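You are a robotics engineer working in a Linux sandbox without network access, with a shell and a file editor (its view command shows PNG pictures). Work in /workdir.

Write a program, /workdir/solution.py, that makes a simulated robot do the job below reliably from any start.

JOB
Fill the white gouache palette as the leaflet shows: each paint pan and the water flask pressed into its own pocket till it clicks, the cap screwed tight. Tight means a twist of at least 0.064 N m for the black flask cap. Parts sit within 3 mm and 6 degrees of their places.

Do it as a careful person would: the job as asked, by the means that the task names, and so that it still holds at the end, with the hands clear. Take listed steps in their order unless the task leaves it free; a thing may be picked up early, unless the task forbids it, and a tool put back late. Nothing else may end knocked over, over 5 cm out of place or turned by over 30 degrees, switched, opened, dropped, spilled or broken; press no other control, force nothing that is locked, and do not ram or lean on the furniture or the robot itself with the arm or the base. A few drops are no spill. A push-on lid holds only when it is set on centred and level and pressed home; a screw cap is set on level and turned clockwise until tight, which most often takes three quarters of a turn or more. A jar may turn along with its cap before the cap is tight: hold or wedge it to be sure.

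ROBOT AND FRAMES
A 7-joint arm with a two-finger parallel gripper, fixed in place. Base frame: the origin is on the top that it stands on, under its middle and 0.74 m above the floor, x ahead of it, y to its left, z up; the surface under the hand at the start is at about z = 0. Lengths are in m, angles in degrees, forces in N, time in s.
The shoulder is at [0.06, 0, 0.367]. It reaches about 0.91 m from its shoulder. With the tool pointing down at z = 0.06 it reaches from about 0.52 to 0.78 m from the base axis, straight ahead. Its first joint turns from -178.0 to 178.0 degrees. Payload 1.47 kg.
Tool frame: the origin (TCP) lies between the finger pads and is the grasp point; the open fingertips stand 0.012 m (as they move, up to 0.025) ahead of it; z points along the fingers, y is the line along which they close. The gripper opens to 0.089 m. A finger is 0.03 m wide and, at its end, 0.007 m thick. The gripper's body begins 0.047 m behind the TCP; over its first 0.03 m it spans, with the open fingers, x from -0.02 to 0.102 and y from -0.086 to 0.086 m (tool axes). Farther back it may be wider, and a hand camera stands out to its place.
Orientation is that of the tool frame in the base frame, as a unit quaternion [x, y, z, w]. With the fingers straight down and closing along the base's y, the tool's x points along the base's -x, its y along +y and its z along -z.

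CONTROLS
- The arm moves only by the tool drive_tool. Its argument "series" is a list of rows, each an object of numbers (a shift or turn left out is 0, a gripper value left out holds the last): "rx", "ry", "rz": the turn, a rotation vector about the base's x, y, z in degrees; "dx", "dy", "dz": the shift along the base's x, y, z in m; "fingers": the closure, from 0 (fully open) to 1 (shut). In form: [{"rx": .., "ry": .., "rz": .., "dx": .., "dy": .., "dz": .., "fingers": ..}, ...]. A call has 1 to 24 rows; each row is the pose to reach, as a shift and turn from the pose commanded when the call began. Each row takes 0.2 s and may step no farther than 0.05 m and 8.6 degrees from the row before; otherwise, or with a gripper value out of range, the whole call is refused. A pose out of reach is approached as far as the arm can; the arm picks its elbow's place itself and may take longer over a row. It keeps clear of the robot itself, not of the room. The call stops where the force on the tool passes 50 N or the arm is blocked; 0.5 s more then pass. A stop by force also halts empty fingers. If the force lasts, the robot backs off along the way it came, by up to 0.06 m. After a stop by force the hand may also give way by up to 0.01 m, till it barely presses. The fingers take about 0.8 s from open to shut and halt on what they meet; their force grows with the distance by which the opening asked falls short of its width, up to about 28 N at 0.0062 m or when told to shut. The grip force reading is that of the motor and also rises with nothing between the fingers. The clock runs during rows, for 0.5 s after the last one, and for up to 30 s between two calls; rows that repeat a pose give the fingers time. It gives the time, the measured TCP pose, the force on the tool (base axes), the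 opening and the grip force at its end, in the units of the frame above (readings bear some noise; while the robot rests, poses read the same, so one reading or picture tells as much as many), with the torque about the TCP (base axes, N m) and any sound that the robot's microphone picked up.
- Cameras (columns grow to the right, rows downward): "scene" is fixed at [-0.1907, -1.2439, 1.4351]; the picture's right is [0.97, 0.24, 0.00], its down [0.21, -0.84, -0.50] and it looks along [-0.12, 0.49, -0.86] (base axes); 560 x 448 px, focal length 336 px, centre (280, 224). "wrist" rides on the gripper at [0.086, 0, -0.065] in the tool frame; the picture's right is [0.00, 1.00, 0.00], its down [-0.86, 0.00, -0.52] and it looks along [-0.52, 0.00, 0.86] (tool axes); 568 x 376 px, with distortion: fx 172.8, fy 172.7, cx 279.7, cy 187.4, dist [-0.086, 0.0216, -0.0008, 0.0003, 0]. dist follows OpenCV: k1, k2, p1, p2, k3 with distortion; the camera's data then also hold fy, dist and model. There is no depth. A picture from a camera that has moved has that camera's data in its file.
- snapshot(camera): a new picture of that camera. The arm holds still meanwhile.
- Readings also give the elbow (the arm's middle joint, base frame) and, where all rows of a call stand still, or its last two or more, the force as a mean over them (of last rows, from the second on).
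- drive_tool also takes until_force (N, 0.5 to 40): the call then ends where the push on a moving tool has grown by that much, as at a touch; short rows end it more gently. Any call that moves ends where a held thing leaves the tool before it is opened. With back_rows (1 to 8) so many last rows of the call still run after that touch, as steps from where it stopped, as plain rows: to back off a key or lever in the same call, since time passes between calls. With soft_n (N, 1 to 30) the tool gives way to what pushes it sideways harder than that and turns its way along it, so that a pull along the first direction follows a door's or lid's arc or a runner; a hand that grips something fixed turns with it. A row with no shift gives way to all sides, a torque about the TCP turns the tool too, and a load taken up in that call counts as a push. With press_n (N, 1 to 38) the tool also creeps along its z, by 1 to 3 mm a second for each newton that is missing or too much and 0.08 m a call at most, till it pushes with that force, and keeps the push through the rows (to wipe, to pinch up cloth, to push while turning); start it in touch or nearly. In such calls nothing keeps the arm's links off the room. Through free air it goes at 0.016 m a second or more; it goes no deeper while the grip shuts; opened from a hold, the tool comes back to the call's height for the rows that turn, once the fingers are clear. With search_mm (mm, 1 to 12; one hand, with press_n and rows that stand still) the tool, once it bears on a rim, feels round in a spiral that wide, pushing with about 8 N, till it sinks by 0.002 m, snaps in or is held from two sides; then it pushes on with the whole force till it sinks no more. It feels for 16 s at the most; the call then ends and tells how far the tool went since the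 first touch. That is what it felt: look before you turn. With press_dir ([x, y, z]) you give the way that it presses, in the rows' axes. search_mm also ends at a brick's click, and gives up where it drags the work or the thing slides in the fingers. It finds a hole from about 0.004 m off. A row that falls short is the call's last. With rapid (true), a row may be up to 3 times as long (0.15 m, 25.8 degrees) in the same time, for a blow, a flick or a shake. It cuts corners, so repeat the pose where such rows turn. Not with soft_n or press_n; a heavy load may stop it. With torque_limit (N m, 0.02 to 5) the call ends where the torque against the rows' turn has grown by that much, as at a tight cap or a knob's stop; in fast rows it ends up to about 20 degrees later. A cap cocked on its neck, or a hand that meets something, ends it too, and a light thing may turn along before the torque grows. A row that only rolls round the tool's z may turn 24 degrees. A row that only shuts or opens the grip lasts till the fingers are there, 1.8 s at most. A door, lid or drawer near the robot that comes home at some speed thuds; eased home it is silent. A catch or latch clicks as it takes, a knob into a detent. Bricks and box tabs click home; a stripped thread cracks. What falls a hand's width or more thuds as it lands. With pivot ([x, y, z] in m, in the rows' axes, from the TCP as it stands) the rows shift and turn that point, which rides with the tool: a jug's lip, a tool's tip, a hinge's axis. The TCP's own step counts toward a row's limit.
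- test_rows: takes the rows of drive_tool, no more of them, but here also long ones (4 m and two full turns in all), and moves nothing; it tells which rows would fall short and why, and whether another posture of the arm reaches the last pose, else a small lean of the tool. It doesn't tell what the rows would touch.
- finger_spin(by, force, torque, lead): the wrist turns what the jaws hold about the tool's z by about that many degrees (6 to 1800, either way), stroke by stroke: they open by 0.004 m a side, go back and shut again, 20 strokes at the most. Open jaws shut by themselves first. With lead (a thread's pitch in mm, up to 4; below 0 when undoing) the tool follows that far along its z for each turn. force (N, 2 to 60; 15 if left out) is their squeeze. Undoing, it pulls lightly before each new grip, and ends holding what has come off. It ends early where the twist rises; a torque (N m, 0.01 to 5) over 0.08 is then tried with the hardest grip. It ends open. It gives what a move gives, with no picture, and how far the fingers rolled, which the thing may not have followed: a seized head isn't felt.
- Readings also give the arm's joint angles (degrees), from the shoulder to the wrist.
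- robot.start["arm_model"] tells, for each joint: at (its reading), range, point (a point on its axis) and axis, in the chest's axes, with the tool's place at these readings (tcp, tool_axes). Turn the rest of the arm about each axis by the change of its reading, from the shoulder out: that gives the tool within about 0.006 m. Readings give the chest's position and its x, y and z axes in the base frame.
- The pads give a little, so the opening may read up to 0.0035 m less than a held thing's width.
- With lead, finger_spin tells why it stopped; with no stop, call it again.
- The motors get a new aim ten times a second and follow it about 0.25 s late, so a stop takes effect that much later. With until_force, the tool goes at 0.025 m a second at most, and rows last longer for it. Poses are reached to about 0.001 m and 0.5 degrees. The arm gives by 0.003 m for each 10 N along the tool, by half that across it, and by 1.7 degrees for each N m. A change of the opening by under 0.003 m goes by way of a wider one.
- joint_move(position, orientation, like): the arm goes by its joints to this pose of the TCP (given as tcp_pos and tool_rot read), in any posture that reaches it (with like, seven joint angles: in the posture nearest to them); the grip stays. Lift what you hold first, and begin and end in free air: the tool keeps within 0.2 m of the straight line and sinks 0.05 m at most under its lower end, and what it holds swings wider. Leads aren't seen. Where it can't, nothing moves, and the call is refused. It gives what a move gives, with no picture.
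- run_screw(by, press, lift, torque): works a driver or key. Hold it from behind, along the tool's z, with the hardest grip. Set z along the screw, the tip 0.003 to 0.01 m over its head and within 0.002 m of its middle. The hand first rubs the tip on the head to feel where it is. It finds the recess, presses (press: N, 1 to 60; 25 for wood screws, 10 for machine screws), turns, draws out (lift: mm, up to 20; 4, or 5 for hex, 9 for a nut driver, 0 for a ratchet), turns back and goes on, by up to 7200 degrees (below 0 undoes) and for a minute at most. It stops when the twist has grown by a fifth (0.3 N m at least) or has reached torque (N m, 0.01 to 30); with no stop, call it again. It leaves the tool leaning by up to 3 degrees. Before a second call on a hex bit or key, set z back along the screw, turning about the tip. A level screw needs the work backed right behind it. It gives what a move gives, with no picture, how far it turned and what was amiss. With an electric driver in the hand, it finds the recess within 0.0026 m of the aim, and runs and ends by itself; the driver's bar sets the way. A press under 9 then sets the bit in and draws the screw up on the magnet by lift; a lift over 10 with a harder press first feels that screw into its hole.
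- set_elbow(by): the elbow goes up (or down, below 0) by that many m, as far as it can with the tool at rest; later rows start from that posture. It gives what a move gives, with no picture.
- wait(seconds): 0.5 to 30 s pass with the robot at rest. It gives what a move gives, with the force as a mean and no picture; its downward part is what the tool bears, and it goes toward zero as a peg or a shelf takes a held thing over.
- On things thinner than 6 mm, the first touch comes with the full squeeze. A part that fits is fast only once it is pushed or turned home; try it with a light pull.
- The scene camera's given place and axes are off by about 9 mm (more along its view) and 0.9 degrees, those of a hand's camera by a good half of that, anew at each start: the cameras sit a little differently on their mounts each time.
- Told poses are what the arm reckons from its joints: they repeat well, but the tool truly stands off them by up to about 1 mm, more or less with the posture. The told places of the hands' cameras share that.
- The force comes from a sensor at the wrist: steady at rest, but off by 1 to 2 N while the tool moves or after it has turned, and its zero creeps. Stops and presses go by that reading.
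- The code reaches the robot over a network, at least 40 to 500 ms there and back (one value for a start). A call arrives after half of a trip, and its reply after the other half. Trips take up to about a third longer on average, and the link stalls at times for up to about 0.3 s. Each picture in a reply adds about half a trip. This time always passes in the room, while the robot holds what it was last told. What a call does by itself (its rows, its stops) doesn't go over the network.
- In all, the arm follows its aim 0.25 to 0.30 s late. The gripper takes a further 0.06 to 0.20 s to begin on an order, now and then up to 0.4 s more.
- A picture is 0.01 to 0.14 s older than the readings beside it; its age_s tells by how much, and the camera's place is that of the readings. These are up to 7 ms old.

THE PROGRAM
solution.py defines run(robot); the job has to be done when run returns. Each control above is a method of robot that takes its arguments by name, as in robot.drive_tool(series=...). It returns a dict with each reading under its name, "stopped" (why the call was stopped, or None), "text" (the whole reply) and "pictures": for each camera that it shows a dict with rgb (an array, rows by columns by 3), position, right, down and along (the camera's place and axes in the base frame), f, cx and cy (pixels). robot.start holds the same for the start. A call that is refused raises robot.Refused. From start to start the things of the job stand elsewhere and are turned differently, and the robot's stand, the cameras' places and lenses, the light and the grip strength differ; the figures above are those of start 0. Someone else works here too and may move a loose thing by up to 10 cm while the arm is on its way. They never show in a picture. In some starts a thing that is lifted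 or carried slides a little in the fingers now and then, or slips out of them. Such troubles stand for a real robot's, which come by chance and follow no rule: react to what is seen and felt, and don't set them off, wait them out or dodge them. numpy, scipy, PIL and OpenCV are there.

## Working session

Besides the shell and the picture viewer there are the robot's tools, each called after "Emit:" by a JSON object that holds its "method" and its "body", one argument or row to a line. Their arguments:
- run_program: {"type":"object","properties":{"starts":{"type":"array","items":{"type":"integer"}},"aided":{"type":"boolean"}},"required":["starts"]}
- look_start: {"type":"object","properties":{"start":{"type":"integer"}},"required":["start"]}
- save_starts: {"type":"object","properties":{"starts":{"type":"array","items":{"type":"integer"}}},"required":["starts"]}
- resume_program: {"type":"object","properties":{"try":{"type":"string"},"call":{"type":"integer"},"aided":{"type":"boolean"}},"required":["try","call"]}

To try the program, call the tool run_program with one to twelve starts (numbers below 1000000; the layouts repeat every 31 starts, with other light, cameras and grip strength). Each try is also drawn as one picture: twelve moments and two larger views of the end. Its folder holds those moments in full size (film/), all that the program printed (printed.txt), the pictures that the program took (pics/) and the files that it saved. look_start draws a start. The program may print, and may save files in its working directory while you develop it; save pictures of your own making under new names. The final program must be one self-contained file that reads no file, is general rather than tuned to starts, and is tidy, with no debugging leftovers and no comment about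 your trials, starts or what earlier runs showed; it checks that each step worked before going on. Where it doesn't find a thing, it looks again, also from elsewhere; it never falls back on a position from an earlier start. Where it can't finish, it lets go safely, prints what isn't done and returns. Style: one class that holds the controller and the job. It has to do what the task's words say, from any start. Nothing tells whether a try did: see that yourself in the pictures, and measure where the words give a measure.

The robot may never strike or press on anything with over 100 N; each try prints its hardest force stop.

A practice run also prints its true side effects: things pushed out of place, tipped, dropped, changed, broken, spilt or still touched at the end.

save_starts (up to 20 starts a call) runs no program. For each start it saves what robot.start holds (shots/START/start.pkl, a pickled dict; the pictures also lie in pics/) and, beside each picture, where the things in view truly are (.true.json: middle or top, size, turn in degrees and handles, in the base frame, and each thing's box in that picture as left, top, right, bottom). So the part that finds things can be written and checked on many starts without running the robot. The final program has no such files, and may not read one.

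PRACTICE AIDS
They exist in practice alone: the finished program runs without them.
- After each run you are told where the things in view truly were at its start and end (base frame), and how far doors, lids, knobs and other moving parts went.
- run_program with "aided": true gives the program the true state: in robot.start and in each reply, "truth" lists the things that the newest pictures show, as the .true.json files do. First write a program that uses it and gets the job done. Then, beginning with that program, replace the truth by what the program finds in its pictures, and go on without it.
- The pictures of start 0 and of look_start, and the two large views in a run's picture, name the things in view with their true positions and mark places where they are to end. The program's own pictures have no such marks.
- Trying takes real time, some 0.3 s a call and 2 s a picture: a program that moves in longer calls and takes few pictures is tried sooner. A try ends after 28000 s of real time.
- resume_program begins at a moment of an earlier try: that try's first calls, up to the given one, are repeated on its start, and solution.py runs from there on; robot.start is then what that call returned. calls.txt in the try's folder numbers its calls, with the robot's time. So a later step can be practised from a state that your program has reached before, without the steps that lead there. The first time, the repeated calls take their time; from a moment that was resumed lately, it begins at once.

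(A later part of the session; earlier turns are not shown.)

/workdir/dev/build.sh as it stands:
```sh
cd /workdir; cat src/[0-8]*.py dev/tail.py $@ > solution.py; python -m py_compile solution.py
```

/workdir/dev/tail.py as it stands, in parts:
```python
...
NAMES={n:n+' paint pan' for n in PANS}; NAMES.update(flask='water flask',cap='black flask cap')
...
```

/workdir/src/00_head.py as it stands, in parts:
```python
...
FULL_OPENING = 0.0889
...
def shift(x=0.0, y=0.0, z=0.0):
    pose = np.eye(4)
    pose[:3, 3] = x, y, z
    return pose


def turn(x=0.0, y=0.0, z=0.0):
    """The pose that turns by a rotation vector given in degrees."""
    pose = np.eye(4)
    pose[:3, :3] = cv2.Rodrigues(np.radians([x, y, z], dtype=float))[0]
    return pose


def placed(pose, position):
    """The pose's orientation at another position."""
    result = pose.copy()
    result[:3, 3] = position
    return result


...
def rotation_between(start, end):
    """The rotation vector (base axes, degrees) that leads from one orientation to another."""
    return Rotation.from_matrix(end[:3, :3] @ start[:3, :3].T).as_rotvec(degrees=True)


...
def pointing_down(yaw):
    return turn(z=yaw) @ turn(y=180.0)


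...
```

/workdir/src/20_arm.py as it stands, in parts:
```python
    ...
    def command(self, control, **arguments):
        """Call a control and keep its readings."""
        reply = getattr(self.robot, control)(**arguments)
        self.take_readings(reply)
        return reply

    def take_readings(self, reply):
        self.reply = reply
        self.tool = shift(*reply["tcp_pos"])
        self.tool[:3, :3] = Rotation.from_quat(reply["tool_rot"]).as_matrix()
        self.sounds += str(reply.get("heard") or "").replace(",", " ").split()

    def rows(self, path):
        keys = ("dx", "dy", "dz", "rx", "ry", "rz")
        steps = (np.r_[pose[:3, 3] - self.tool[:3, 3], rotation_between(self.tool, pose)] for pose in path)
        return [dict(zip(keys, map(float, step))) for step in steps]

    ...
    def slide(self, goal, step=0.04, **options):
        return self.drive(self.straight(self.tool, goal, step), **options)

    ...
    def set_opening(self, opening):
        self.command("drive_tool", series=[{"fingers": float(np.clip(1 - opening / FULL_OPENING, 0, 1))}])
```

```bash
cd /workdir && cat > dev/xlib.py <<'EOF'

def mk(robot):
    j=object.__new__(Dev); j.robot=robot; j.sounds=[]; j.take_readings(robot.start); j.held=None
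    def log(tag,*names):
        r=j.reply; ex=''
        if names:
            T=robot.snapshot(camera='wrist').get('truth') or []
            ex=[(t['centre'],t['yaw'],t['tilt']) for t in T for n in names if t['name']==NAMES[n]]
        print(tag,(j.tool[:3,3]*1e3).round(1),r.get('mean force',r['force']),r['wrist_torque'],r['gripper_width'],r.get('heard'),(r['stopped'] or '')[:50],ex)
    j.note=lambda *a:None
    def go(g,n=3,**k): j.command('drive_tool',series=j.rows([g]*n),**k)
    return j,log,go
EOF
cat > dev/x1.py <<'EOF'

def run(robot):
    j,log,go=mk(robot)
    log('start','cap','flask'); p0=j.tool.copy()
    for z in [0.006,0.009,0.010,0.0105,0.011,0.0115,0.012,0.013,0.014,0.016]:
        go(shift(z=-z)@p0); log(f'down {z}')
    log('','cap','flask')
    for z in [0.014,0.012,0.011,0.010,0.008,0.006,0.003,0.0]:
        go(shift(z=-z)@p0); log(f'up {z}','cap','flask')
    for z in [0.006,0.009,0.010,0.0105,0.011,0.0115,0.012,0.013,0.014,0.016]:
        go(shift(z=-z)@p0); log(f'down {z}')
    j.command('drive_tool',series=[{}]*4,press_n=30.0); log('press30','cap','flask')
    go(shift(z=-0.0125)@p0); log('back')
    j.set_opening(0.06); log('open','cap','flask')
    j.slide(shift(z=0.03)@j.tool); 
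    g=placed(pointing_down(0),[0.3305,-0.5518,j.tool[2,3]])
    if abs(rotation_between(j.tool,g)[2])>90: g=g@turn(z=180)
    j.slide(g); j.slide(placed(g,[0.3305,-0.5518,0.068])); log('at flask')
    j.set_opening(0); log('grip','cap','flask'); p0=j.tool.copy()
    for z in [0.001,0.002,0.003,0.004]:
        go(shift(z=-z)@p0); log(f'down {z}')
    for z in [0,0.001,0.002,0.003,0.004,0.006]:
        go(shift(z=z)@p0); log(f'up {z}')
    for z in [-0.003,-0.001,0,0.001,0.002,0.003,0.004]:
        go(shift(z=-z)@p0); log(f'down {z}')
EOF
sh dev/build.sh dev/xlib.py dev/x1.py
```

```text
(no output)
```

Emit:
{"method": "resume_program", "body": {
  "try": "012_start0",
  "call": 377,
  "aided": true
}}

```text
start 0: the program ran to its end; ended at 530 s after 65 calls; force stops 0; side effects: water flask is still touched; picture: runs/014_start0/film.png
truly, at the start (base frame, m): yellow paint pan middle [0.321, -0.153, 0.016], turned 95.0 degrees; orange paint pan middle [0.332, -0.656, 0.016], turned 58.0 degrees; red paint pan middle [0.286, -0.303, 0.016], turned -20.0 degrees; blue paint pan middle [0.405, -0.184, 0.016], turned 121.0 degrees; green paint pan middle [0.239, -0.71, 0.016], turned 14.0 degrees; brown paint pan middle [0.279, -0.109, 0.007], turned 11.0 degrees; water flask middle [0.232, -0.565, 0.035], turned -4.0 degrees; black flask cap middle [0.238, -0.655, 0.017], turned 166.0 degrees; white gouache palette middle [0.33, -0.46, 0.02], turned -90.0 degrees; gouache work board middle [0.33, -0.46, 0.008], turned -90.0 degrees; gouache set leaflet middle [0.576, -0.419, 0.133], turned -89.0 degrees
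truly, at the end (base frame, m): yellow paint pan middle [0.309, -0.36, 0.026], turned 90.0 degrees; orange paint pan middle [0.309, -0.387, 0.026], turned 90.0 degrees; red paint pan middle [0.309, -0.414, 0.026], turned -89.0 degrees; blue paint pan middle [0.309, -0.441, 0.026], turned 90.0 degrees; green paint pan middle [0.309, -0.468, 0.026], turned -90.0 degrees; brown paint pan middle [0.309, -0.495, 0.026], turned 90.0 degrees; water flask middle [0.331, -0.552, 0.045], turned -89.0 degrees; black flask cap middle [0.331, -0.552, 0.072], turned 177.0 degrees; white gouache palette middle [0.331, -0.46, 0.02], turned -90.0 degrees; gouache work board middle [0.33, -0.46, 0.008], turned -90.0 degrees; gouache set leaflet middle [0.576, -0.419, 0.133], turned -89.0 degrees; checked neckerchief middle [0.492, -0.968, 0.021], its own corners [[0.464, -1.006, 0.001], [0.391, -0.919, 0.004], [0.465, -0.906, 0.025], [0.621, -1.057, 0.001]], 26% lying open
39, 1.54] [0.04, 0.03, 0.0] 0.0296 None  
down 0.012 [ 331.9 -551.1   97.5] [0.36, 0.43, 1.71] [0.07, 0.05, 0.0] 0.0296 None  
down 0.013 [ 331.5 -551.4   96.8] [-0.1, 0.62, 2.99] [0.09, 0.02, -0.01] 0.0296 None  
down 0.014 [ 331.5 -551.3   96.7] [-0.28, 0.49, 5.16] [0.12, 0.0, -0.01] 0.0296 None  
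down 0.016 [ 332.1 -552.5   96.4] [-1.63, 2.82, 9.38] [0.18, 0.06, -0.03] 0.0296 None  
press30 [ 333.9 -552.7   87.4] [-3.06, 7.37, 19.62] [0.16, 0.1, -0.05] 0.0296 None  [([0.332, -0.552, 0.045], -90.0, 1), ([0.332, -0.552, 0.071], 176.0, 0)]
back [ 332.6 -551.1   87.5] [2.61, -2.04, 3.78] [-0.05, -0.11, -0.01] 0.0296 None  
open [ 332.7 -551.    87.5] [0.37, -0.17, 0.41] [0.03, 0.03, -0.01] 0.0605 None  [([0.33, -0.551, 0.045], -90.0, 0), ([0.33, -0.551, 0.072], 176.0, 0)]
at flask [ 330.7 -551.7   67.5] [0.2, -0.2, 0.3] [0.03, 0.02, 0.0] 0.0605 None  
grip [ 330.9 -551.5   68.1] [0.41, -0.4, 0.11] [0.01, 0.01, -0.01] 0.0402 snap  [([0.331, -0.552, 0.045], -90.0, 0), ([0.331, -0.552, 0.072], 177.0, 0)]
down 0.001 [ 330.9 -551.5   68.1] [-0.24, 0.71, 2.44] [0.04, 0.02, -0.01] 0.0402 None  
down 0.002 [ 330.9 -551.6   68. ] [-1.18, 2.67, 6.21] [0.1, 0.06, -0.01] 0.0402 None  
down 0.003 [ 331.  -551.7   68. ] [-2.74, 5.81, 11.75] [0.17, 0.08, -0.01] 0.0402 None  
down 0.004 [ 331.  -551.7   68. ] [-3.91, 7.76, 17.97] [0.3, 0.12, 0.0] 0.0402 None  
up 0 [ 330.9 -551.8   67.9] [-3.81, 7.63, 17.98] [0.43, 0.28, 0.01] 0.0402 None  
up 0.001 [ 331.  -551.9   67.9] [-3.48, 6.9, 16.37] [0.29, 0.16, 0.01] 0.0402 None  
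up 0.002 [ 330.9 -551.8   68. ] [-1.74, 2.78, 11.65] [0.24, 0.11, 0.02] 0.0402 None  
up 0.003 [ 331.  -551.8   68. ] [-0.48, -0.41, 5.96] [0.23, -0.16, 0.05] 0.0402 None  
up 0.004 [ 330.4 -551.4   68. ] [1.56, -4.97, 0.31] [-0.07, -0.27, 0.01] 0.0402 None  
up 0.006 [ 330.5 -550.9   74.7] [0.53, -2.89, -0.84] [-0.14, 0.04, -0.06] 0.0402 pop  
down -0.003 [ 330.2 -551.3   72. ] [-0.06, -2.57, 0.67] [-0.12, 0.03, -0.03] 0.0402 None  
down -0.001 [ 330.5 -551.6   68.4] [-1.63, -1.05, 1.94] [-0.19, 0.19, 0.03] 0.0402 snap  
down 0 [ 330.9 -551.6   67.9] [-2.22, -3.16, 0.08] [-0.01, 0.02, 0.07] 0.0402 None  
down 0.001 [ 331.  -551.6   67.8] [-2.55, -1.71, 1.79] [-0.19, 0.02, 0.23] 0.0402 None  
down 0.002 [ 331.  -551.6   67.8] [-3.13, -0.18, 3.81] [-0.23, 0.03, 0.2] 0.0402 None  
down 0.003 [ 331.1 -551.7   67.8] [-4.73, 3.08, 9.31] [-0.17, 0.06, 0.23] 0.0402 None  
down 0.004 [ 331.1 -551.9   67.6] [-5.63, 4.02, 14.88] [-0.11, 0.21, 0.22] 0.0402 None
```

```bash
cd /workdir && head -32 runs/014_start0/printed.txt | cut -c1-200
```

```text
start [ 331.8 -551.2  109.1] [0.1, 0.1, 0.3] [-0.01, 0.01, 0.0] 0.0296 None  [([0.331, -0.551, 0.045], -90.0, 0), ([0.331, -0.551, 0.084], 175.0, 0)]
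down 0.006 [ 331.4 -551.   102.8] [0.04, -0.11, 0.09] [0.03, 0.02, 0.0] 0.0296 None  
down 0.009 [ 331.4 -551.1   99.7] [0.11, -0.12, 0.07] [0.04, 0.0, 0.0] 0.0296 None  
down 0.01 [ 331.4 -551.1   99.8] [0.05, -0.11, 0.18] [0.02, -0.01, -0.01] 0.0296 None  
down 0.0105 [ 332.  -551.    98.8] [-0.72, -0.69, 0.24] [-0.05, 0.03, 0.0] 0.0296 None  
down 0.011 [ 332.4 -551.1   97.9] [0.2, -0.29, 0.41] [0.02, -0.03, 0.0] 0.0296 pop  
down 0.0115 [ 332.3 -551.2   97.9] [0.34, -0.2, 0.36] [0.04, -0.04, 0.0] 0.0296 None  
down 0.012 [ 331.4 -551.7   97.3] [1.19, 0.35, 1.77] [0.03, -0.1, 0.01] 0.0296 None  
down 0.013 [ 331.  -552.    96.3] [0.43, 1.0, 3.27] [0.06, -0.09, 0.0] 0.0296 None  
down 0.014 [ 331.4 -551.9   96.3] [-0.57, 0.0, 3.98] [0.01, 0.0, -0.01] 0.0296 None  
down 0.016 [ 331.2 -552.    96.2] [-1.63, 0.33, 8.07] [0.08, 0.07, 0.0] 0.0296 None  
 [ 331.2 -552.    96.2] [-1.63, 0.33, 8.07] [0.08, 0.07, 0.0] 0.0296 None  [([0.331, -0.552, 0.045], -90.0, 0), ([0.331, -0.552, 0.072], 175.0, 0)]
up 0.014 [ 331.8 -551.9   96.3] [-2.23, 0.85, 10.59] [0.05, 0.08, -0.02] 0.0296 None  [([0.331, -0.552, 0.045], -90.0, 0), ([0.331, -0.552, 0.072], 175.0, 0)]
up 0.012 [ 332.2 -552.    96.3] [-1.02, -0.3, 8.72] [0.0, -0.01, -0.01] 0.0296 None  [([0.332, -0.552, 0.045], -90.0, 0), ([0.332, -0.552, 0.072], 175.0, 1)]
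up 0.011 [ 331.8 -550.8   96.4] [-0.13, -2.38, 5.69] [-0.12, 0.02, 0.0] 0.0296 None  [([0.331, -0.551, 0.045], -90.0, 0), ([0.331, -0.551, 0.072], 175.0, 0)]
up 0.01 [ 331.6 -550.7   96.6] [1.04, -4.57, 0.47] [-0.3, -0.02, 0.02] 0.0296 None  [([0.331, -0.551, 0.045], -90.0, 0), ([0.331, -0.551, 0.072], 175.0, 0)]
up 0.008 [ 330.8 -550.3   99.2] [0.58, -3.82, -1.35] [-0.31, -0.02, 0.01] 0.0296 None  [([0.33, -0.551, 0.048], -90.0, 1), ([0.33, -0.55, 0.074], 175.0, 1)]
up 0.006 [ 331.7 -550.6  102.1] [-0.45, -3.09, -1.42] [-0.23, 0.08, 0.0] 0.0296 None  [([0.331, -0.551, 0.051], -90.0, 0), ([0.331, -0.55, 0.077], 175.0, 0)]
up 0.003 [ 333.6 -549.7  107.1] [-0.63, 0.03, 0.15] [0.01, 0.09, 0.0] 0.0296 None  [([0.334, -0.55, 0.056], -90.0, 0), ([0.333, -0.549, 0.082], 175.0, 0)]
up 0.0 [ 332.2 -551.2  109.3] [0.16, 0.06, -0.12] [0.01, 0.05, -0.01] 0.0296 None  [([0.332, -0.551, 0.058], -90.0, 0), ([0.332, -0.551, 0.084], 175.0, 0)]
down 0.006 [ 332.  -550.8  102.6] [-0.25, 0.07, -0.27] [0.01, 0.04, -0.01] 0.0296 None  
down 0.009 [ 332.  -551.5  100.2] [-0.63, 1.35, -0.2] [0.15, 0.06, 0.01] 0.0296 None  
down 0.01 [ 331.9 -551.2   99.4] [-0.44, 1.12, 0.25] [0.05, 0.01, 0.0] 0.0296 None  
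down 0.0105 [ 331.9 -551.1   99.2] [-0.11, 0.58, -0.14] [0.01, 0.04, 0.0] 0.0296 None  
down 0.011 [ 331.7 -551.6   98.1] [-0.31, 0.08, -0.13] [-0.02, 0.06, 0.0] 0.0296 None  
down 0.0115 [ 331.9 -551.4   97.6] [0.05, 0.39, 1.54] [0.04, 0.03, 0.0] 0.0296 None  
down 0.012 [ 331.9 -551.1   97.5] [0.36, 0.43, 1.71] [0.07, 0.05, 0.0] 0.0296 None  
down 0.013 [ 331.5 -551.4   96.8] [-0.1, 0.62, 2.99] [0.09, 0.02, -0.01] 0.0296 None  
down 0.014 [ 331.5 -551.3   96.7] [-0.28, 0.49, 5.16] [0.12, 0.0, -0.01] 0.0296 None  
down 0.016 [ 332.1 -552.5   96.4] [-1.63, 2.82, 9.38] [0.18, 0.06, -0.03] 0.0296 None  
press30 [ 333.9 -552.7   87.4] [-3.06, 7.37, 19.62] [0.16, 0.1, -0.05] 0.0296 None  [([0.332, -0.552, 0.045], -90.0, 1), ([0.332, -0.552, 0.071], 176.0, 0)]
back [ 332.6 -551.1   87.5] [2.61, -2.04, 3.78] [-0.05, -0.11, -0.01] 0.0296 None  
```

```bash
cd /workdir && cat > dev/x1.py <<'EOF'

def run(robot):
    j,log,go=mk(robot)
    p0=j.tool.copy()
    go(shift(z=-0.0085)@p0); log('near','cap','flask')
    j.set_opening(0.036); log('released','cap','flask')
    go(shift(z=-0.0125)@p0); log('down','cap','flask')
    j.set_opening(0); log('grip','cap','flask')
    for k in range(8):
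        r=j.command('finger_spin',by=120,force=20,torque=0.11,lead=3.0); log('spin','cap','flask'); print(r['fingers rolled'])
        if r['stopped']: break
    j.set_opening(0); log('grip'); p0=j.tool.copy()
    for z in [0.0005,0.001,0.0015,0.002,0.0025,0.003,0.004]:
        go(shift(z=z)@p0); log(f'up {z}')
EOF
sh dev/build.sh dev/xlib.py dev/x1.py
```

```text
(no output)
```

Emit:
{"method": "resume_program", "body": {
  "try": "012_start0",
  "call": 377,
  "aided": true
}}

```text
start 0: the program ran to its end; ended at 591 s after 28 calls; force stops 0; side effects: flask cap is still touched; picture: runs/015_start0/film.png
truly, at the start (base frame, m): yellow paint pan middle [0.321, -0.153, 0.016], turned 95.0 degrees; orange paint pan middle [0.332, -0.656, 0.016], turned 58.0 degrees; red paint pan middle [0.286, -0.303, 0.016], turned -20.0 degrees; blue paint pan middle [0.405, -0.184, 0.016], turned 121.0 degrees; green paint pan middle [0.239, -0.71, 0.016], turned 14.0 degrees; brown paint pan middle [0.279, -0.109, 0.007], turned 11.0 degrees; water flask middle [0.232, -0.565, 0.035], turned -4.0 degrees; black flask cap middle [0.238, -0.655, 0.017], turned 166.0 degrees; white gouache palette middle [0.33, -0.46, 0.02], turned -90.0 degrees; gouache work board middle [0.33, -0.46, 0.008], turned -90.0 degrees; gouache set leaflet middle [0.576, -0.419, 0.133], turned -89.0 degrees
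truly, at the end (base frame, m): yellow paint pan middle [0.308, -0.359, 0.026], turned 90.0 degrees; orange paint pan middle [0.308, -0.386, 0.026], turned 89.0 degrees; red paint pan middle [0.308, -0.413, 0.026], turned -89.0 degrees; blue paint pan middle [0.308, -0.44, 0.026], turned 90.0 degrees; green paint pan middle [0.308, -0.467, 0.026], turned -90.0 degrees; brown paint pan middle [0.308, -0.494, 0.026], turned 90.0 degrees; water flask middle [0.33, -0.551, 0.05], turned -88.0 degrees; black flask cap middle [0.33, -0.551, 0.072], turned 174.0 degrees; white gouache palette middle [0.33, -0.459, 0.02], turned -90.0 degrees; gouache work board middle [0.33, -0.46, 0.008], turned -90.0 degrees; gouache set leaflet middle [0.576, -0.419, 0.133], turned -89.0 degrees
near [ 331.5 -551.2  100.3] [0.03, -0.15, 0.14] [0.0, 0.02, 0.0] 0.0296 None  [([0.331, -0.551, 0.045], -90.0, 0), ([0.331, -0.551, 0.076], 175.0, 0)]
released [ 331.5 -551.3  100.3] [0.09, -0.17, 0.17] [0.04, 0.01, 0.0] 0.0355 None  [([0.331, -0.551, 0.045], -90.0, 0), ([0.331, -0.551, 0.072], 173.0, 0)]
down [ 331.6 -551.3   96.3] [0.04, -0.14, 0.16] [0.01, 0.0, 0.0] 0.0355 None  [([0.331, -0.551, 0.045], -90.0, 0), ([0.331, -0.551, 0.072], 173.0, 0)]
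grip [ 331.5 -551.3   96.3] [0.0, -0.18, 0.13] [0.0, 0.01, 0.0] 0.0296 pop  [([0.331, -0.551, 0.045], -90.0, 0), ([0.331, -0.551, 0.072], 173.0, 0)]
spin [ 330.8 -551.5   95.8] [-0.02, -0.02, 0.1] [-0.01, 0.0, 0.0] 0.0449 None  [([0.331, -0.551, 0.045], -90.0, 0), ([0.331, -0.551, 0.071], 53.0, 0)]
120.0
spin [ 330.3 -551.2   95. ] [0.11, -0.02, 0.05] [0.01, 0.02, -0.01] 0.0445 None  [([0.331, -0.551, 0.045], -91.0, 0), ([0.331, -0.551, 0.07], -66.0, 0)]
120.0
spin [ 329.8 -550.6   94.1] [0.08, -0.05, 0.41] [0.03, 0.0, -0.01] 0.0445 None  [([0.331, -0.551, 0.045], -91.0, 0), ([0.331, -0.551, 0.069], 174.0, 0)]
120.0
spin [ 329.8 -551.    94.1] [-0.67, 0.12, -0.49] [0.02, -0.12, 0.01] 0.0445 None  [([0.33, -0.551, 0.046], -90.0, 0), ([0.33, -0.551, 0.07], 54.0, 0)]
120.0
spin [ 330.4 -551.6   93.8] [-0.76, 0.3, -0.47] [-0.01, -0.13, 0.01] 0.0449 None  [([0.33, -0.551, 0.046], -90.0, 0), ([0.33, -0.551, 0.069], -66.0, 0)]
120.0
spin [ 330.6 -551.3   93.3] [0.18, -0.14, 0.09] [0.03, 0.05, 0.0] 0.0445 None the twist at the wrist rose to the torque asked fo [([0.331, -0.551, 0.046], -89.0, 0), ([0.331, -0.551, 0.068], 174.0, 0)]
80.0
grip [ 330.6 -551.3   93.4] [0.07, -0.19, 0.24] [0.08, 0.05, 0.0] 0.0296 None  
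up 0.0005 [ 330.6 -551.3   93.4] [0.07, -0.22, 0.37] [0.01, 0.02, 0.0] 0.0296 None  
up 0.001 [ 330.8 -551.5   94.6] [0.22, -0.33, -0.28] [0.03, 0.02, -0.01] 0.0296 None  
up 0.0015 [ 330.8 -551.5   94.6] [0.28, -0.13, -0.18] [0.05, 0.04, 0.0] 0.0296 None  
up 0.002 [ 330.2 -551.5   95.3] [1.3, -0.02, -0.62] [0.04, -0.08, -0.03] 0.0296 None  
up 0.0025 [ 330.3 -551.5   96.3] [1.19, -0.96, -0.83] [-0.01, -0.03, -0.03] 0.0296 None  
up 0.003 [ 330.5 -551.2   96.4] [-0.55, -1.65, -0.09] [-0.02, 0.16, -0.04] 0.0296 None  
up 0.004 [ 330.7 -551.3   97.1] [-0.66, -1.24, -1.21] [-0.01, 0.1, -0.04] 0.0296 None
```

```bash
cd /workdir && cat > dev/x1.py <<'EOF'

def run(robot):
    j,log,go=mk(robot)
    p0=j.tool.copy()
    j.slide(shift(z=-0.017)@p0,0.005,until_force=4.0); log('touch','cap','flask')
    j.set_opening(0.055); log('released')
    g=placed(pointing_down(0),[0.3308,-0.5515,0.0963])
    if abs(rotation_between(j.tool,g)[2])>90: g=g@turn(z=180)
    def resnap():
        j.slide(g); j.slide(shift(z=-0.028)@g); log('at flask')
        j.set_opening(0); log('grip flask')
        j.set_opening(0.055); log('open'); j.slide(g); j.slide(g); log('up')
    resnap()
    j.set_opening(0); log('grip cap','cap','flask')
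    if j.reply.get('heard'): j.set_opening(0.055); resnap()
    for k in range(8):
        r=j.command('finger_spin',by=120,force=10,torque=0.11,lead=3.0); log('spin','cap','flask'); print(r['fingers rolled'])
        if r['stopped']: break
    j.set_opening(0); log('grip'); p0=j.tool.copy()
    for z in [0.0005,0.001,0.0015,0.002,0.0025,0.003,0.004]:
        go(shift(z=z)@p0); log(f'up {z}')
EOF
sh dev/build.sh dev/xlib.py dev/x1.py
```

```text
(no output)
```

Emit:
{"method": "resume_program", "body": {
  "try": "012_start0",
  "call": 377,
  "aided": true
}}

```text
start 0: the program ran to its end; ended at 594 s after 31 calls; force stops 0; side effects: flask cap is still touched; picture: runs/016_start0/film.png
truly, at the start (base frame, m): yellow paint pan middle [0.321, -0.153, 0.016], turned 95.0 degrees; orange paint pan middle [0.332, -0.656, 0.016], turned 58.0 degrees; red paint pan middle [0.286, -0.303, 0.016], turned -20.0 degrees; blue paint pan middle [0.405, -0.184, 0.016], turned 121.0 degrees; green paint pan middle [0.239, -0.71, 0.016], turned 14.0 degrees; brown paint pan middle [0.279, -0.109, 0.007], turned 11.0 degrees; water flask middle [0.232, -0.565, 0.035], turned -4.0 degrees; black flask cap middle [0.238, -0.655, 0.017], turned 166.0 degrees; white gouache palette middle [0.33, -0.46, 0.02], turned -90.0 degrees; gouache work board middle [0.33, -0.46, 0.008], turned -90.0 degrees; gouache set leaflet middle [0.576, -0.419, 0.133], turned -89.0 degrees
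truly, at the end (base frame, m): yellow paint pan middle [0.308, -0.36, 0.026], turned 90.0 degrees; orange paint pan middle [0.308, -0.387, 0.026], turned 89.0 degrees; red paint pan middle [0.309, -0.414, 0.026], turned -89.0 degrees; blue paint pan middle [0.309, -0.441, 0.026], turned 90.0 degrees; green paint pan middle [0.309, -0.468, 0.026], turned -90.0 degrees; brown paint pan middle [0.309, -0.495, 0.026], turned 90.0 degrees; water flask middle [0.33, -0.552, 0.049], turned -90.0 degrees; black flask cap middle [0.33, -0.553, 0.071], turned 174.0 degrees; white gouache palette middle [0.331, -0.46, 0.02], turned -90.0 degrees; gouache work board middle [0.33, -0.46, 0.008], turned -90.0 degrees; gouache set leaflet middle [0.576, -0.419, 0.133], turned -89.0 degrees
touch [ 331.4 -551.8   96.4] [0.7, -0.2, 0.1] [-0.01, 0.07, 0.01] 0.0296 pop stopped in row 4: the force on the tool changed by [([0.331, -0.552, 0.045], -90.0, 0), ([0.331, -0.552, 0.072], 175.0, 0)]
released [ 331.1 -550.8   96.5] [0.21, -0.05, 0.06] [0.01, 0.02, 0.0] 0.0542 None  
at flask [ 330.3 -550.8   67.2] [0.0, 0.3, -0.3] [-0.04, 0.0, 0.0] 0.0542 None  
grip flask [ 330.7 -551.6   68.1] [0.0, 0.05, -0.07] [0.0, 0.01, 0.0] 0.0402 None  
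open [ 330.7 -551.6   68. ] [0.01, -0.03, -0.12] [0.01, -0.01, 0.0] 0.055 None  
up [ 330.8 -552.5   95.9] [0.3, -0.1, -0.1] [0.02, 0.05, -0.01] 0.055 None  
grip cap [ 330.6 -552.    95.8] [0.17, -0.08, -0.03] [0.02, 0.0, 0.0] 0.0296 None  [([0.331, -0.552, 0.045], -90.0, 0), ([0.331, -0.552, 0.072], 174.0, 0)]
spin [ 330.9 -552.2   95.1] [0.15, 0.09, -0.12] [-0.02, 0.04, 0.0] 0.0441 None  [([0.33, -0.552, 0.045], -90.0, 0), ([0.33, -0.552, 0.071], 54.0, 0)]
120.0
spin [ 331.  -551.9   94.8] [0.19, -0.05, -0.04] [-0.02, 0.04, 0.0] 0.0449 None  [([0.331, -0.551, 0.045], -90.0, 0), ([0.331, -0.551, 0.07], -65.0, 0)]
120.0
spin [ 330.  -551.6   94.5] [0.12, 0.03, -0.19] [0.0, 0.04, 0.0] 0.0445 None  [([0.331, -0.551, 0.045], -91.0, 0), ([0.331, -0.551, 0.069], 175.0, 0)]
120.0
spin [ 330.  -552.6   93.9] [-0.73, 0.18, -0.63] [-0.02, -0.11, 0.01] 0.0449 None  [([0.33, -0.552, 0.045], -90.0, 0), ([0.33, -0.552, 0.069], 57.0, 0)]
120.0
spin [ 331.1 -552.8   94.1] [-0.76, 0.15, -0.67] [0.0, -0.11, 0.01] 0.0445 None  [([0.331, -0.551, 0.045], -90.0, 0), ([0.331, -0.551, 0.068], -64.0, 0)]
120.0
spin [ 331.  -552.6   94.3] [0.16, -0.16, -0.06] [-0.01, 0.01, 0.0] 0.0445 None the twist at the wrist rose to the torque asked fo [([0.331, -0.551, 0.046], -90.0, 0), ([0.331, -0.551, 0.068], 174.0, 0)]
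80.0
grip [ 331.  -552.6   94.3] [0.15, -0.13, 0.01] [0.02, 0.04, 0.0] 0.0296 None  
up 0.0005 [ 331.  -552.6   94.3] [0.23, -0.09, 0.05] [0.02, 0.05, 0.0] 0.0296 None  
up 0.001 [ 331.1 -552.3   95.9] [-0.01, -0.05, -0.52] [-0.01, 0.02, 0.0] 0.0296 None  
up 0.0015 [ 331.1 -552.3   95.9] [0.08, -0.02, -0.48] [0.0, 0.01, 0.0] 0.0296 None  
up 0.002 [ 330.6 -553.4   95.7] [0.52, 0.75, -0.45] [0.11, 0.0, 0.02] 0.0296 None  
up 0.0025 [ 331.1 -552.2   97.5] [0.25, -0.15, -0.5] [0.04, 0.03, 0.01] 0.0296 None  
up 0.003 [ 331.3 -552.2   97.4] [0.24, -0.31, -0.54] [0.04, 0.05, 0.0] 0.0296 None  
up 0.004 [ 330.4 -553.2   97.3] [0.28, 0.59, -0.26] [0.04, 0.0, 0.02] 0.0296 None
```

```bash
cd /workdir && python - <<'EOF'
p='dev/x1.py'; s=open(p).read()
s=s.replace("j.set_opening(0); log('grip flask')","j.set_opening(0); log('grip flask'); j.command('drive_tool',series=[{}]*4,press_n=7.0); log('press')")
s=s.replace("""        if r['stopped']: break""","""        if r['stopped']: break
        if j.reply.get('heard'): j.set_opening(0.055); g=placed(g,j.tool[:3,3]); resnap()""")
open(p,'w').write(s)
EOF
sh dev/build.sh dev/xlib.py dev/x1.py
```

```text
(no output)
```

Emit:
{"method": "resume_program", "body": {
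  "try": "012_start0",
  "call": 377,
  "aided": true
}}

```text
start 0: the program ran to its end; ended at 489 s after 22 calls; force stops 0; side effects: flask cap is still touched; picture: runs/017_start0/film.png
truly, at the start (base frame, m): yellow paint pan middle [0.321, -0.153, 0.016], turned 95.0 degrees; orange paint pan middle [0.332, -0.656, 0.016], turned 58.0 degrees; red paint pan middle [0.286, -0.303, 0.016], turned -20.0 degrees; blue paint pan middle [0.405, -0.184, 0.016], turned 121.0 degrees; green paint pan middle [0.239, -0.71, 0.016], turned 14.0 degrees; brown paint pan middle [0.279, -0.109, 0.007], turned 11.0 degrees; water flask middle [0.232, -0.565, 0.035], turned -4.0 degrees; black flask cap middle [0.238, -0.655, 0.017], turned 166.0 degrees; white gouache palette middle [0.33, -0.46, 0.02], turned -90.0 degrees; gouache work board middle [0.33, -0.46, 0.008], turned -90.0 degrees; gouache set leaflet middle [0.576, -0.419, 0.133], turned -89.0 degrees
truly, at the end (base frame, m): yellow paint pan middle [0.308, -0.36, 0.026], turned 90.0 degrees; orange paint pan middle [0.308, -0.387, 0.026], turned 90.0 degrees; red paint pan middle [0.309, -0.414, 0.026], turned -89.0 degrees; blue paint pan middle [0.309, -0.441, 0.026], turned 90.0 degrees; green paint pan middle [0.309, -0.468, 0.026], turned -90.0 degrees; brown paint pan middle [0.309, -0.495, 0.026], turned 90.0 degrees; water flask middle [0.331, -0.551, 0.05], turned -88.0 degrees; black flask cap middle [0.331, -0.551, 0.076], turned 155.0 degrees; white gouache palette middle [0.331, -0.46, 0.02], turned -90.0 degrees; gouache work board middle [0.33, -0.46, 0.008], turned -90.0 degrees; gouache set leaflet middle [0.576, -0.419, 0.133], turned -89.0 degrees
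touch [ 331.4 -551.8   96.4] [0.7, -0.2, 0.1] [-0.01, 0.07, 0.01] 0.0296 pop stopped in row 4: the force on the tool changed by [([0.331, -0.552, 0.045], -90.0, 0), ([0.331, -0.552, 0.072], 175.0, 0)]
released [ 331.1 -550.8   96.5] [0.21, -0.05, 0.06] [0.01, 0.02, 0.0] 0.0542 None  
at flask [ 330.3 -550.8   67.2] [0.0, 0.3, -0.3] [-0.04, 0.0, 0.0] 0.0542 None  
grip flask [ 330.7 -551.6   68.1] [0.0, 0.05, -0.07] [0.0, 0.01, 0.0] 0.0402 None  
press [ 330.7 -551.7   68.1] [-2.1, 4.16, 7.1] [0.09, 0.07, 0.01] 0.0402 snap  
open [ 330.5 -551.5   68.1] [-0.11, 0.16, 0.07] [0.0, 0.02, 0.0] 0.055 None  
up [ 330.6 -551.4   96.4] [-0.1, 0.4, -0.2] [-0.05, 0.0, -0.01] 0.055 None  
grip cap [ 330.9 -551.8   96.4] [-0.09, 0.37, -0.02] [0.06, 0.0, -0.01] 0.0296 None  [([0.331, -0.552, 0.045], -90.0, 0), ([0.331, -0.552, 0.072], 174.0, 0)]
spin [ 331.2 -552.    96.2] [-0.1, 0.1, -0.2] [0.01, -0.01, 0.0] 0.0296 pop it has come off its thread and is still held [([0.331, -0.552, 0.045], -88.0, 0), ([0.331, -0.552, 0.072], 155.0, 0)]
19.0
grip [ 331.2 -552.    96.2] [-0.1, 0.22, -0.17] [0.0, 0.01, 0.0] 0.0296 None  
up 0.0005 [ 331.2 -552.    96.2] [-0.12, 0.15, -0.17] [0.0, 0.02, 0.0] 0.0296 None  
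up 0.001 [ 331.2 -552.1   97.8] [-0.18, 0.12, -0.37] [-0.02, 0.0, 0.0] 0.0296 None  
up 0.0015 [ 331.2 -552.1   97.9] [-0.19, 0.15, -0.39] [-0.01, -0.01, 0.0] 0.0296 None  
up 0.002 [ 331.2 -552.1   97.8] [-0.17, 0.12, -0.4] [-0.03, 0.0, 0.0] 0.0296 None  
up 0.0025 [ 331.3 -551.8   98.8] [-0.18, 0.29, -0.62] [-0.04, 0.02, 0.0] 0.0296 None  
up 0.003 [ 331.3 -551.8   98.8] [-0.12, 0.29, -0.59] [-0.06, 0.0, 0.0] 0.0296 None  
up 0.004 [ 331.  -551.9  100.5] [-0.12, 0.22, -0.57] [-0.03, 0.01, 0.0] 0.0296 None
```

```bash
cd /workdir && head -22 runs/017_start0/printed.txt | cut -c1-200
```

```text
touch [ 331.4 -551.8   96.4] [0.7, -0.2, 0.1] [-0.01, 0.07, 0.01] 0.0296 pop stopped in row 4: the force on the tool changed by [([0.331, -0.552, 0.045], -90.0, 0), ([0.331, -0.552, 0.072], 175.0, 0)]
released [ 331.1 -550.8   96.5] [0.21, -0.05, 0.06] [0.01, 0.02, 0.0] 0.0542 None  
at flask [ 330.3 -550.8   67.2] [0.0, 0.3, -0.3] [-0.04, 0.0, 0.0] 0.0542 None  
grip flask [ 330.7 -551.6   68.1] [0.0, 0.05, -0.07] [0.0, 0.01, 0.0] 0.0402 None  
press [ 330.7 -551.7   68.1] [-2.1, 4.16, 7.1] [0.09, 0.07, 0.01] 0.0402 snap  
open [ 330.5 -551.5   68.1] [-0.11, 0.16, 0.07] [0.0, 0.02, 0.0] 0.055 None  
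up [ 330.6 -551.4   96.4] [-0.1, 0.4, -0.2] [-0.05, 0.0, -0.01] 0.055 None  
grip cap [ 330.9 -551.8   96.4] [-0.09, 0.37, -0.02] [0.06, 0.0, -0.01] 0.0296 None  [([0.331, -0.552, 0.045], -90.0, 0), ([0.331, -0.552, 0.072], 174.0, 0)]
spin [ 331.2 -552.    96.2] [-0.1, 0.1, -0.2] [0.01, -0.01, 0.0] 0.0296 pop it has come off its thread and is still held [([0.331, -0.552, 0.045], -88.0, 0), ([0.331, -0.552, 0.072], 155.0, 0)]
19.0
grip [ 331.2 -552.    96.2] [-0.1, 0.22, -0.17] [0.0, 0.01, 0.0] 0.0296 None  
up 0.0005 [ 331.2 -552.    96.2] [-0.12, 0.15, -0.17] [0.0, 0.02, 0.0] 0.0296 None  
up 0.001 [ 331.2 -552.1   97.8] [-0.18, 0.12, -0.37] [-0.02, 0.0, 0.0] 0.0296 None  
up 0.0015 [ 331.2 -552.1   97.9] [-0.19, 0.15, -0.39] [-0.01, -0.01, 0.0] 0.0296 None  
up 0.002 [ 331.2 -552.1   97.8] [-0.17, 0.12, -0.4] [-0.03, 0.0, 0.0] 0.0296 None  
up 0.0025 [ 331.3 -551.8   98.8] [-0.18, 0.29, -0.62] [-0.04, 0.02, 0.0] 0.0296 None  
up 0.003 [ 331.3 -551.8   98.8] [-0.12, 0.29, -0.59] [-0.06, 0.0, 0.0] 0.0296 None  
up 0.004 [ 331.  -551.9  100.5] [-0.12, 0.22, -0.57] [-0.03, 0.01, 0.0] 0.0296 None  
```

```bash
cd /workdir && cat > dev/x1.py <<'EOF'

def run(robot):
    j,log,go=mk(robot)
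    p0=j.tool.copy()
    j.slide(shift(z=-0.017)@p0,0.005,until_force=4.0); log('touch')
    g=placed(pointing_down(0),[0.3308,-0.5515,0.0963])
    if abs(rotation_between(j.tool,g)[2])>90: g=g@turn(z=180)
    def resnap():
        j.set_opening(0.055)
        j.slide(g); j.slide(shift(z=-0.028)@g)
        j.set_opening(0); j.command('drive_tool',series=[{}]*4,press_n=7.0); h=j.reply.get('heard')
        j.set_opening(0.055); h2=j.reply.get('heard'); j.slide(g); j.slide(g); j.set_opening(0); log(f'== resnap {h} {h2}')
    def popped(): return 'pop' in (j.reply.get('heard') or '')
    resnap(); p0=j.tool.copy()
    for z in [0.0003,0.0006,0.001,0.0015,0.002,0.003]:
        go(shift(z=z)@p0); log(f'up {z}')
        if popped(): break
    resnap(); p0=j.tool.copy()
    for z in [0.0005,0.001,0.0015,0.002,0.003,0.004]:
        go(shift(x=z,z=-0.0005)@p0); log(f'side {z}')
        if popped(): break
    resnap(); p0=j.tool.copy()
    j.command('drive_tool',series=[{}]*4,press_n=12.0); log('press')
    for z in range(5):
        j.command('drive_tool',series=[{'dx':0.0008}]*3,press_n=12.0); log(f'side pressed {z}')
        if popped(): break
    resnap()
    j.command('drive_tool',series=[{}]*4,press_n=10.0); log('press')
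    for z in range(6):
        j.command('drive_tool',series=[{'rz':-10},{'rz':-20},{'rz':-30}],press_n=10.0); log(f'turn pressed {z}','cap','flask')
        if popped(): break
    print(j.reply['joint angles'])
EOF
sh dev/build.sh dev/xlib.py dev/x1.py
```

```text
(no output)
```

Emit:
{"method": "resume_program", "body": {
  "try": "012_start0",
  "call": 377,
  "aided": true
}}

```text
start 0: the program ran to its end; ended at 542 s after 68 calls; force stops 0; side effects: flask cap is still touched; picture: runs/018_start0/film.png
truly, at the start (base frame, m): yellow paint pan middle [0.321, -0.153, 0.016], turned 95.0 degrees; orange paint pan middle [0.332, -0.656, 0.016], turned 58.0 degrees; red paint pan middle [0.286, -0.303, 0.016], turned -20.0 degrees; blue paint pan middle [0.405, -0.184, 0.016], turned 121.0 degrees; green paint pan middle [0.239, -0.71, 0.016], turned 14.0 degrees; brown paint pan middle [0.279, -0.109, 0.007], turned 11.0 degrees; water flask middle [0.232, -0.565, 0.035], turned -4.0 degrees; black flask cap middle [0.238, -0.655, 0.017], turned 166.0 degrees; white gouache palette middle [0.33, -0.46, 0.02], turned -90.0 degrees; gouache work board middle [0.33, -0.46, 0.008], turned -90.0 degrees; gouache set leaflet middle [0.576, -0.419, 0.133], turned -89.0 degrees
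truly, at the end (base frame, m): yellow paint pan middle [0.309, -0.36, 0.026], turned 90.0 degrees; orange paint pan middle [0.309, -0.387, 0.026], turned 90.0 degrees; red paint pan middle [0.309, -0.414, 0.026], turned -89.0 degrees; blue paint pan middle [0.309, -0.441, 0.026], turned 90.0 degrees; green paint pan middle [0.309, -0.468, 0.026], turned -90.0 degrees; brown paint pan middle [0.309, -0.495, 0.026], turned 90.0 degrees; water flask middle [0.33, -0.553, 0.045], turned -90.0 degrees; black flask cap middle [0.33, -0.553, 0.071], turned 82.0 degrees; white gouache palette middle [0.331, -0.46, 0.02], turned -90.0 degrees; gouache work board middle [0.33, -0.46, 0.008], turned -90.0 degrees; gouache set leaflet middle [0.576, -0.419, 0.133], turned -89.0 degrees
  99.6] [0.18, -0.01, -0.41] [0.01, 0.04, 0.0] 0.0296 None  
== resnap snap None [ 330.7 -551.5   96.2] [0.24, 0.08, -0.16] [-0.02, 0.06, 0.0] 0.0296 pop  
side 0.0005 [ 330.7 -551.5   96.2] [0.27, 0.12, -0.11] [0.01, 0.06, 0.0] 0.0296 None  
side 0.001 [ 331.3 -551.7   96. ] [-0.55, -0.09, 1.56] [-0.03, 0.09, -0.02] 0.0296 None  
side 0.0015 [ 332.2 -551.7   95.9] [-2.18, -0.1, 2.69] [-0.01, 0.12, -0.02] 0.0296 None  
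side 0.002 [ 332.6 -551.8   96. ] [-2.44, -0.17, 2.82] [0.03, 0.13, -0.02] 0.0296 None  
side 0.003 [ 333.3 -551.8   96.5] [-2.7, 0.82, 4.61] [0.05, 0.14, 0.01] 0.0296 None  
side 0.004 [ 334.8 -551.6   96.7] [-2.56, -0.06, 5.47] [0.02, 0.16, -0.03] 0.0296 None  
== resnap snap None [ 330.7 -551.4   95.7] [0.22, -0.26, -0.15] [0.03, 0.06, 0.0] 0.0296 pop  
press [ 331.4 -552.6   95.1] [-1.93, 4.49, 10.51] [0.2, 0.09, -0.02] 0.0296 None  
side pressed 0 [ 331.5 -552.6   95.2] [-2.33, 4.23, 11.94] [0.19, 0.07, 0.0] 0.0296 None  
side pressed 1 [ 331.9 -552.9   95.2] [-3.72, 5.58, 12.93] [0.23, 0.13, 0.0] 0.0296 None  
side pressed 2 [ 332.  -553.2   95.4] [-3.64, 5.07, 12.22] [0.19, 0.17, 0.0] 0.0296 None  
side pressed 3 [ 332.3 -553.3   95.4] [-4.42, 5.05, 11.71] [0.17, 0.14, 0.0] 0.0296 None  
side pressed 4 [ 333.3 -553.2   95.3] [-4.94, 5.17, 12.29] [0.15, 0.19, -0.01] 0.0296 None  
== resnap snap None [ 330.3 -551.4   95.5] [0.08, -0.2, -0.05] [0.02, 0.01, -0.01] 0.0296 pop  
press [ 330.8 -552.5   95.3] [-1.58, 3.07, 8.4] [0.17, 0.09, -0.03] 0.0296 None  
turn pressed 0 [ 331.  -552.7   95.2] [-2.0, 2.7, 8.0] [0.01, 0.0, 0.02] 0.0296 None  [([0.332, -0.553, 0.045], -90.0, 0), ([0.332, -0.553, 0.071], 147.0, 1)]
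turn pressed 1 [ 330.9 -552.6   94.9] [-1.8, 4.0, 10.0] [0.05, -0.07, 0.04] 0.0296 None  [([0.332, -0.553, 0.045], -90.0, 1), ([0.332, -0.553, 0.071], 117.0, 1)]
turn pressed 2 [ 331.2 -552.2   94.4] [-1.9, 3.6, 7.9] [0.07, -0.17, 0.03] 0.0296 None  [([0.331, -0.553, 0.045], -90.0, 0), ([0.331, -0.553, 0.071], 87.0, 0)]
turn pressed 3 [ 330.1 -552.3   94.1] [-2.5, 1.0, 5.9] [0.04, -0.01, 0.0] 0.0296 None  [([0.33, -0.552, 0.045], -90.0, 0), ([0.33, -0.552, 0.071], 82.0, 1)]
turn pressed 4 [ 330.3 -552.3   94. ] [-1.3, 1.6, 6.3] [0.04, -0.03, 0.01] 0.0296 None  [([0.33, -0.553, 0.045], -90.0, 0), ([0.33, -0.553, 0.071], 82.0, 1)]
turn pressed 5 [ 330.3 -552.4   94. ] [-1.4, 1.6, 6.3] [0.02, -0.05, 0.01] 0.0296 None  [([0.33, -0.553, 0.045], -90.0, 0), ([0.33, -0.553, 0.071], 82.0, 1)]
[-16.1, 82.4, -78.1, 85.5, 81.2, 78.6, 175.5]
```

```bash
cd /workdir && head -9 runs/018_start0/printed.txt | cut -c1-200; cat > dev/x1.py <<'EOF'

def run(robot):
    j,log,go=mk(robot)
    p0=j.tool.copy()
    j.slide(shift(z=-0.017)@p0,0.005,until_force=4.0); log('touch')
    g=placed(pointing_down(0),[0.3308,-0.5515,0.0963])
    if abs(rotation_between(j.tool,g)[2])>90: g=g@turn(z=180)
    def resnap():
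        j.set_opening(0.055)
        j.slide(g); j.slide(shift(z=-0.028)@g)
        j.set_opening(0); j.command('drive_tool',series=[{}]*4,press_n=7.0); h=j.reply.get('heard')
        j.set_opening(0.055); h2=j.reply.get('heard'); j.slide(g); j.slide(g); log(f'== resnap {h} {h2}')
    def popped(): return 'pop' in (j.reply.get('heard') or '')
    def soft(w):
        j.set_opening(0.038)
        j.command('drive_tool',series=[{'fingers':float(1-x/FULL_OPENING)} for x in np.linspace(0.035,w,12)]); log(f'soft {w} {j.reply["grip_force"]} t{j.reply["t"]}')
    for trial in range(3):
        resnap(); soft(0.026); p0=j.tool.copy()
        if popped(): continue
        for z in [0.0003,0.0006,0.001,0.0015,0.002,0.003,0.004]:
            go(shift(z=z)@p0 if trial==0 else shift(x=z,z=-0.0003)@p0 if trial==1 else shift(y=z,z=-0.0003)@p0); log(f'move{trial} {z}')
            if popped(): break
EOF
sh dev/build.sh dev/xlib.py dev/x1.py
```

```text
touch [ 331.4 -551.8   96.4] [0.7, -0.2, 0.1] [-0.01, 0.07, 0.01] 0.0296 pop stopped in row 4: the force on the tool changed by 
== resnap None None [ 330.2 -551.9   96. ] [0.01, 0.23, -0.03] [0.02, 0.01, 0.0] 0.0296 pop  
up 0.0003 [ 330.2 -552.    95.9] [0.03, -0.05, -0.09] [0.02, 0.03, 0.0] 0.0296 None  
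up 0.0006 [ 330.2 -551.9   96.9] [0.01, -0.13, 0.41] [0.02, -0.01, 0.0] 0.0296 None  
up 0.001 [ 330.2 -551.9   96.9] [0.11, -0.19, 0.55] [0.02, -0.02, 0.0] 0.0296 None  
up 0.0015 [ 330.3 -551.8   97.6] [0.2, -0.09, -0.17] [0.02, 0.05, 0.0] 0.0296 None  
up 0.002 [ 330.3 -551.8   97.6] [0.24, -0.13, -0.25] [0.01, 0.03, 0.0] 0.0296 None  
up 0.003 [ 330.5 -551.8   99.6] [0.18, -0.01, -0.41] [0.01, 0.04, 0.0] 0.0296 None  
== resnap snap None [ 330.7 -551.5   96.2] [0.24, 0.08, -0.16] [-0.02, 0.06, 0.0] 0.0296 pop  
```

Emit:
{"method": "resume_program", "body": {
  "try": "012_start0",
  "call": 377,
  "aided": true
}}

```text
start 0: the program ran to its end; ended at 509 s after 33 calls; force stops 0; side effects: flask cap is still touched; picture: runs/019_start0/film.png
truly, at the start (base frame, m): yellow paint pan middle [0.321, -0.153, 0.016], turned 95.0 degrees; orange paint pan middle [0.332, -0.656, 0.016], turned 58.0 degrees; red paint pan middle [0.286, -0.303, 0.016], turned -20.0 degrees; blue paint pan middle [0.405, -0.184, 0.016], turned 121.0 degrees; green paint pan middle [0.239, -0.71, 0.016], turned 14.0 degrees; brown paint pan middle [0.279, -0.109, 0.007], turned 11.0 degrees; water flask middle [0.232, -0.565, 0.035], turned -4.0 degrees; black flask cap middle [0.238, -0.655, 0.017], turned 166.0 degrees; white gouache palette middle [0.33, -0.46, 0.02], turned -90.0 degrees; gouache work board middle [0.33, -0.46, 0.008], turned -90.0 degrees; gouache set leaflet middle [0.576, -0.419, 0.133], turned -89.0 degrees
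truly, at the end (base frame, m): yellow paint pan middle [0.308, -0.36, 0.026], turned 90.0 degrees; orange paint pan middle [0.308, -0.387, 0.026], turned 90.0 degrees; red paint pan middle [0.309, -0.414, 0.026], turned -89.0 degrees; blue paint pan middle [0.309, -0.441, 0.026], turned 90.0 degrees; green paint pan middle [0.309, -0.468, 0.026], turned -90.0 degrees; brown paint pan middle [0.309, -0.495, 0.026], turned 90.0 degrees; water flask middle [0.331, -0.552, 0.045], turned -90.0 degrees; black flask cap middle [0.331, -0.552, 0.072], turned 175.0 degrees; white gouache palette middle [0.331, -0.46, 0.02], turned -90.0 degrees; gouache work board middle [0.33, -0.46, 0.008], turned -90.0 degrees; gouache set leaflet middle [0.576, -0.419, 0.133], turned -89.0 degrees
touch [ 331.4 -551.8   96.4] [0.7, -0.2, 0.1] [-0.01, 0.07, 0.01] 0.0296 pop stopped in row 4: the force on the tool changed by 
== resnap None None [ 330.2 -552.1   96.3] [0.2, 0.0, 0.1] [0.01, 0.03, 0.0] 0.055 None  
soft 0.026 13.0 t478.7 [ 330.2 -551.7   96. ] [0.05, 0.1, -0.05] [0.06, 0.01, 0.01] 0.0296 None  
move0 0.0003 [ 330.2 -551.7   96. ] [0.11, -0.08, 0.11] [0.07, 0.01, 0.01] 0.0296 None  
move0 0.0006 [ 330.5 -551.7   96.9] [0.15, 0.04, 0.16] [0.0, 0.03, 0.0] 0.0296 pop  
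== resnap snap None [ 331.4 -552.5   96.9] [0.0, 0.0, -0.3] [0.0, 0.0, 0.0] 0.055 None  
soft 0.026 13.9 t495.3 [ 331.5 -552.3   97.4] [0.28, 0.25, -0.19] [0.0, 0.02, -0.01] 0.0296 pop  
== resnap None None [ 331.  -551.7   96.6] [0.2, 0.1, -0.3] [-0.01, 0.04, 0.0] 0.055 None  
soft 0.026 13.7 t509.4 [ 331.4 -551.9   96.6] [0.16, -0.1, -0.16] [-0.01, -0.01, 0.0] 0.0296 pop
```

```bash
cd /workdir && cat > dev/x1.py <<'EOF'

def run(robot):
    j,log,go=mk(robot)
    p0=j.tool.copy()
    j.slide(shift(z=-0.017)@p0,0.005,until_force=4.0); log('touch')
    g=placed(pointing_down(0),[0.3308,-0.5515,0.0963])
    if abs(rotation_between(j.tool,g)[2])>90: g=g@turn(z=180)
    def resnap():
        j.sounds=[]
        j.set_opening(0.055)
        j.slide(g); j.slide(shift(z=-0.028)@g)
        j.set_opening(0); j.command('drive_tool',series=[{}]*4,press_n=7.0)
        j.set_opening(0.055); j.slide(shift(z=0.005)@g); j.set_opening(0.037); j.slide(shift(z=0.005)@g); log(f'== resnap {j.sounds}')
    def popped(): return 'pop' in (j.reply.get('heard') or '')
    need=True
    for trial in range(8):
        if need: resnap()
        else: j.slide(shift(z=0.005)@g)
        j.command('drive_tool',series=[{'dz':-0.001*k,**({'fingers':1.0} if k>=5 else {})} for k in range(1,8)]); log('grip moving'); need=popped()
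        if need: continue
        j.command('drive_tool',series=[{'rz':-8*k} for k in range(1,6)],press_n=8.0); log('turn'); need=popped()
        j.set_opening(0.037); log('open'); need|=popped()
        g=shift(z=-0.0003)@g
EOF
sh dev/build.sh dev/xlib.py dev/x1.py
```

```text
(no output)
```

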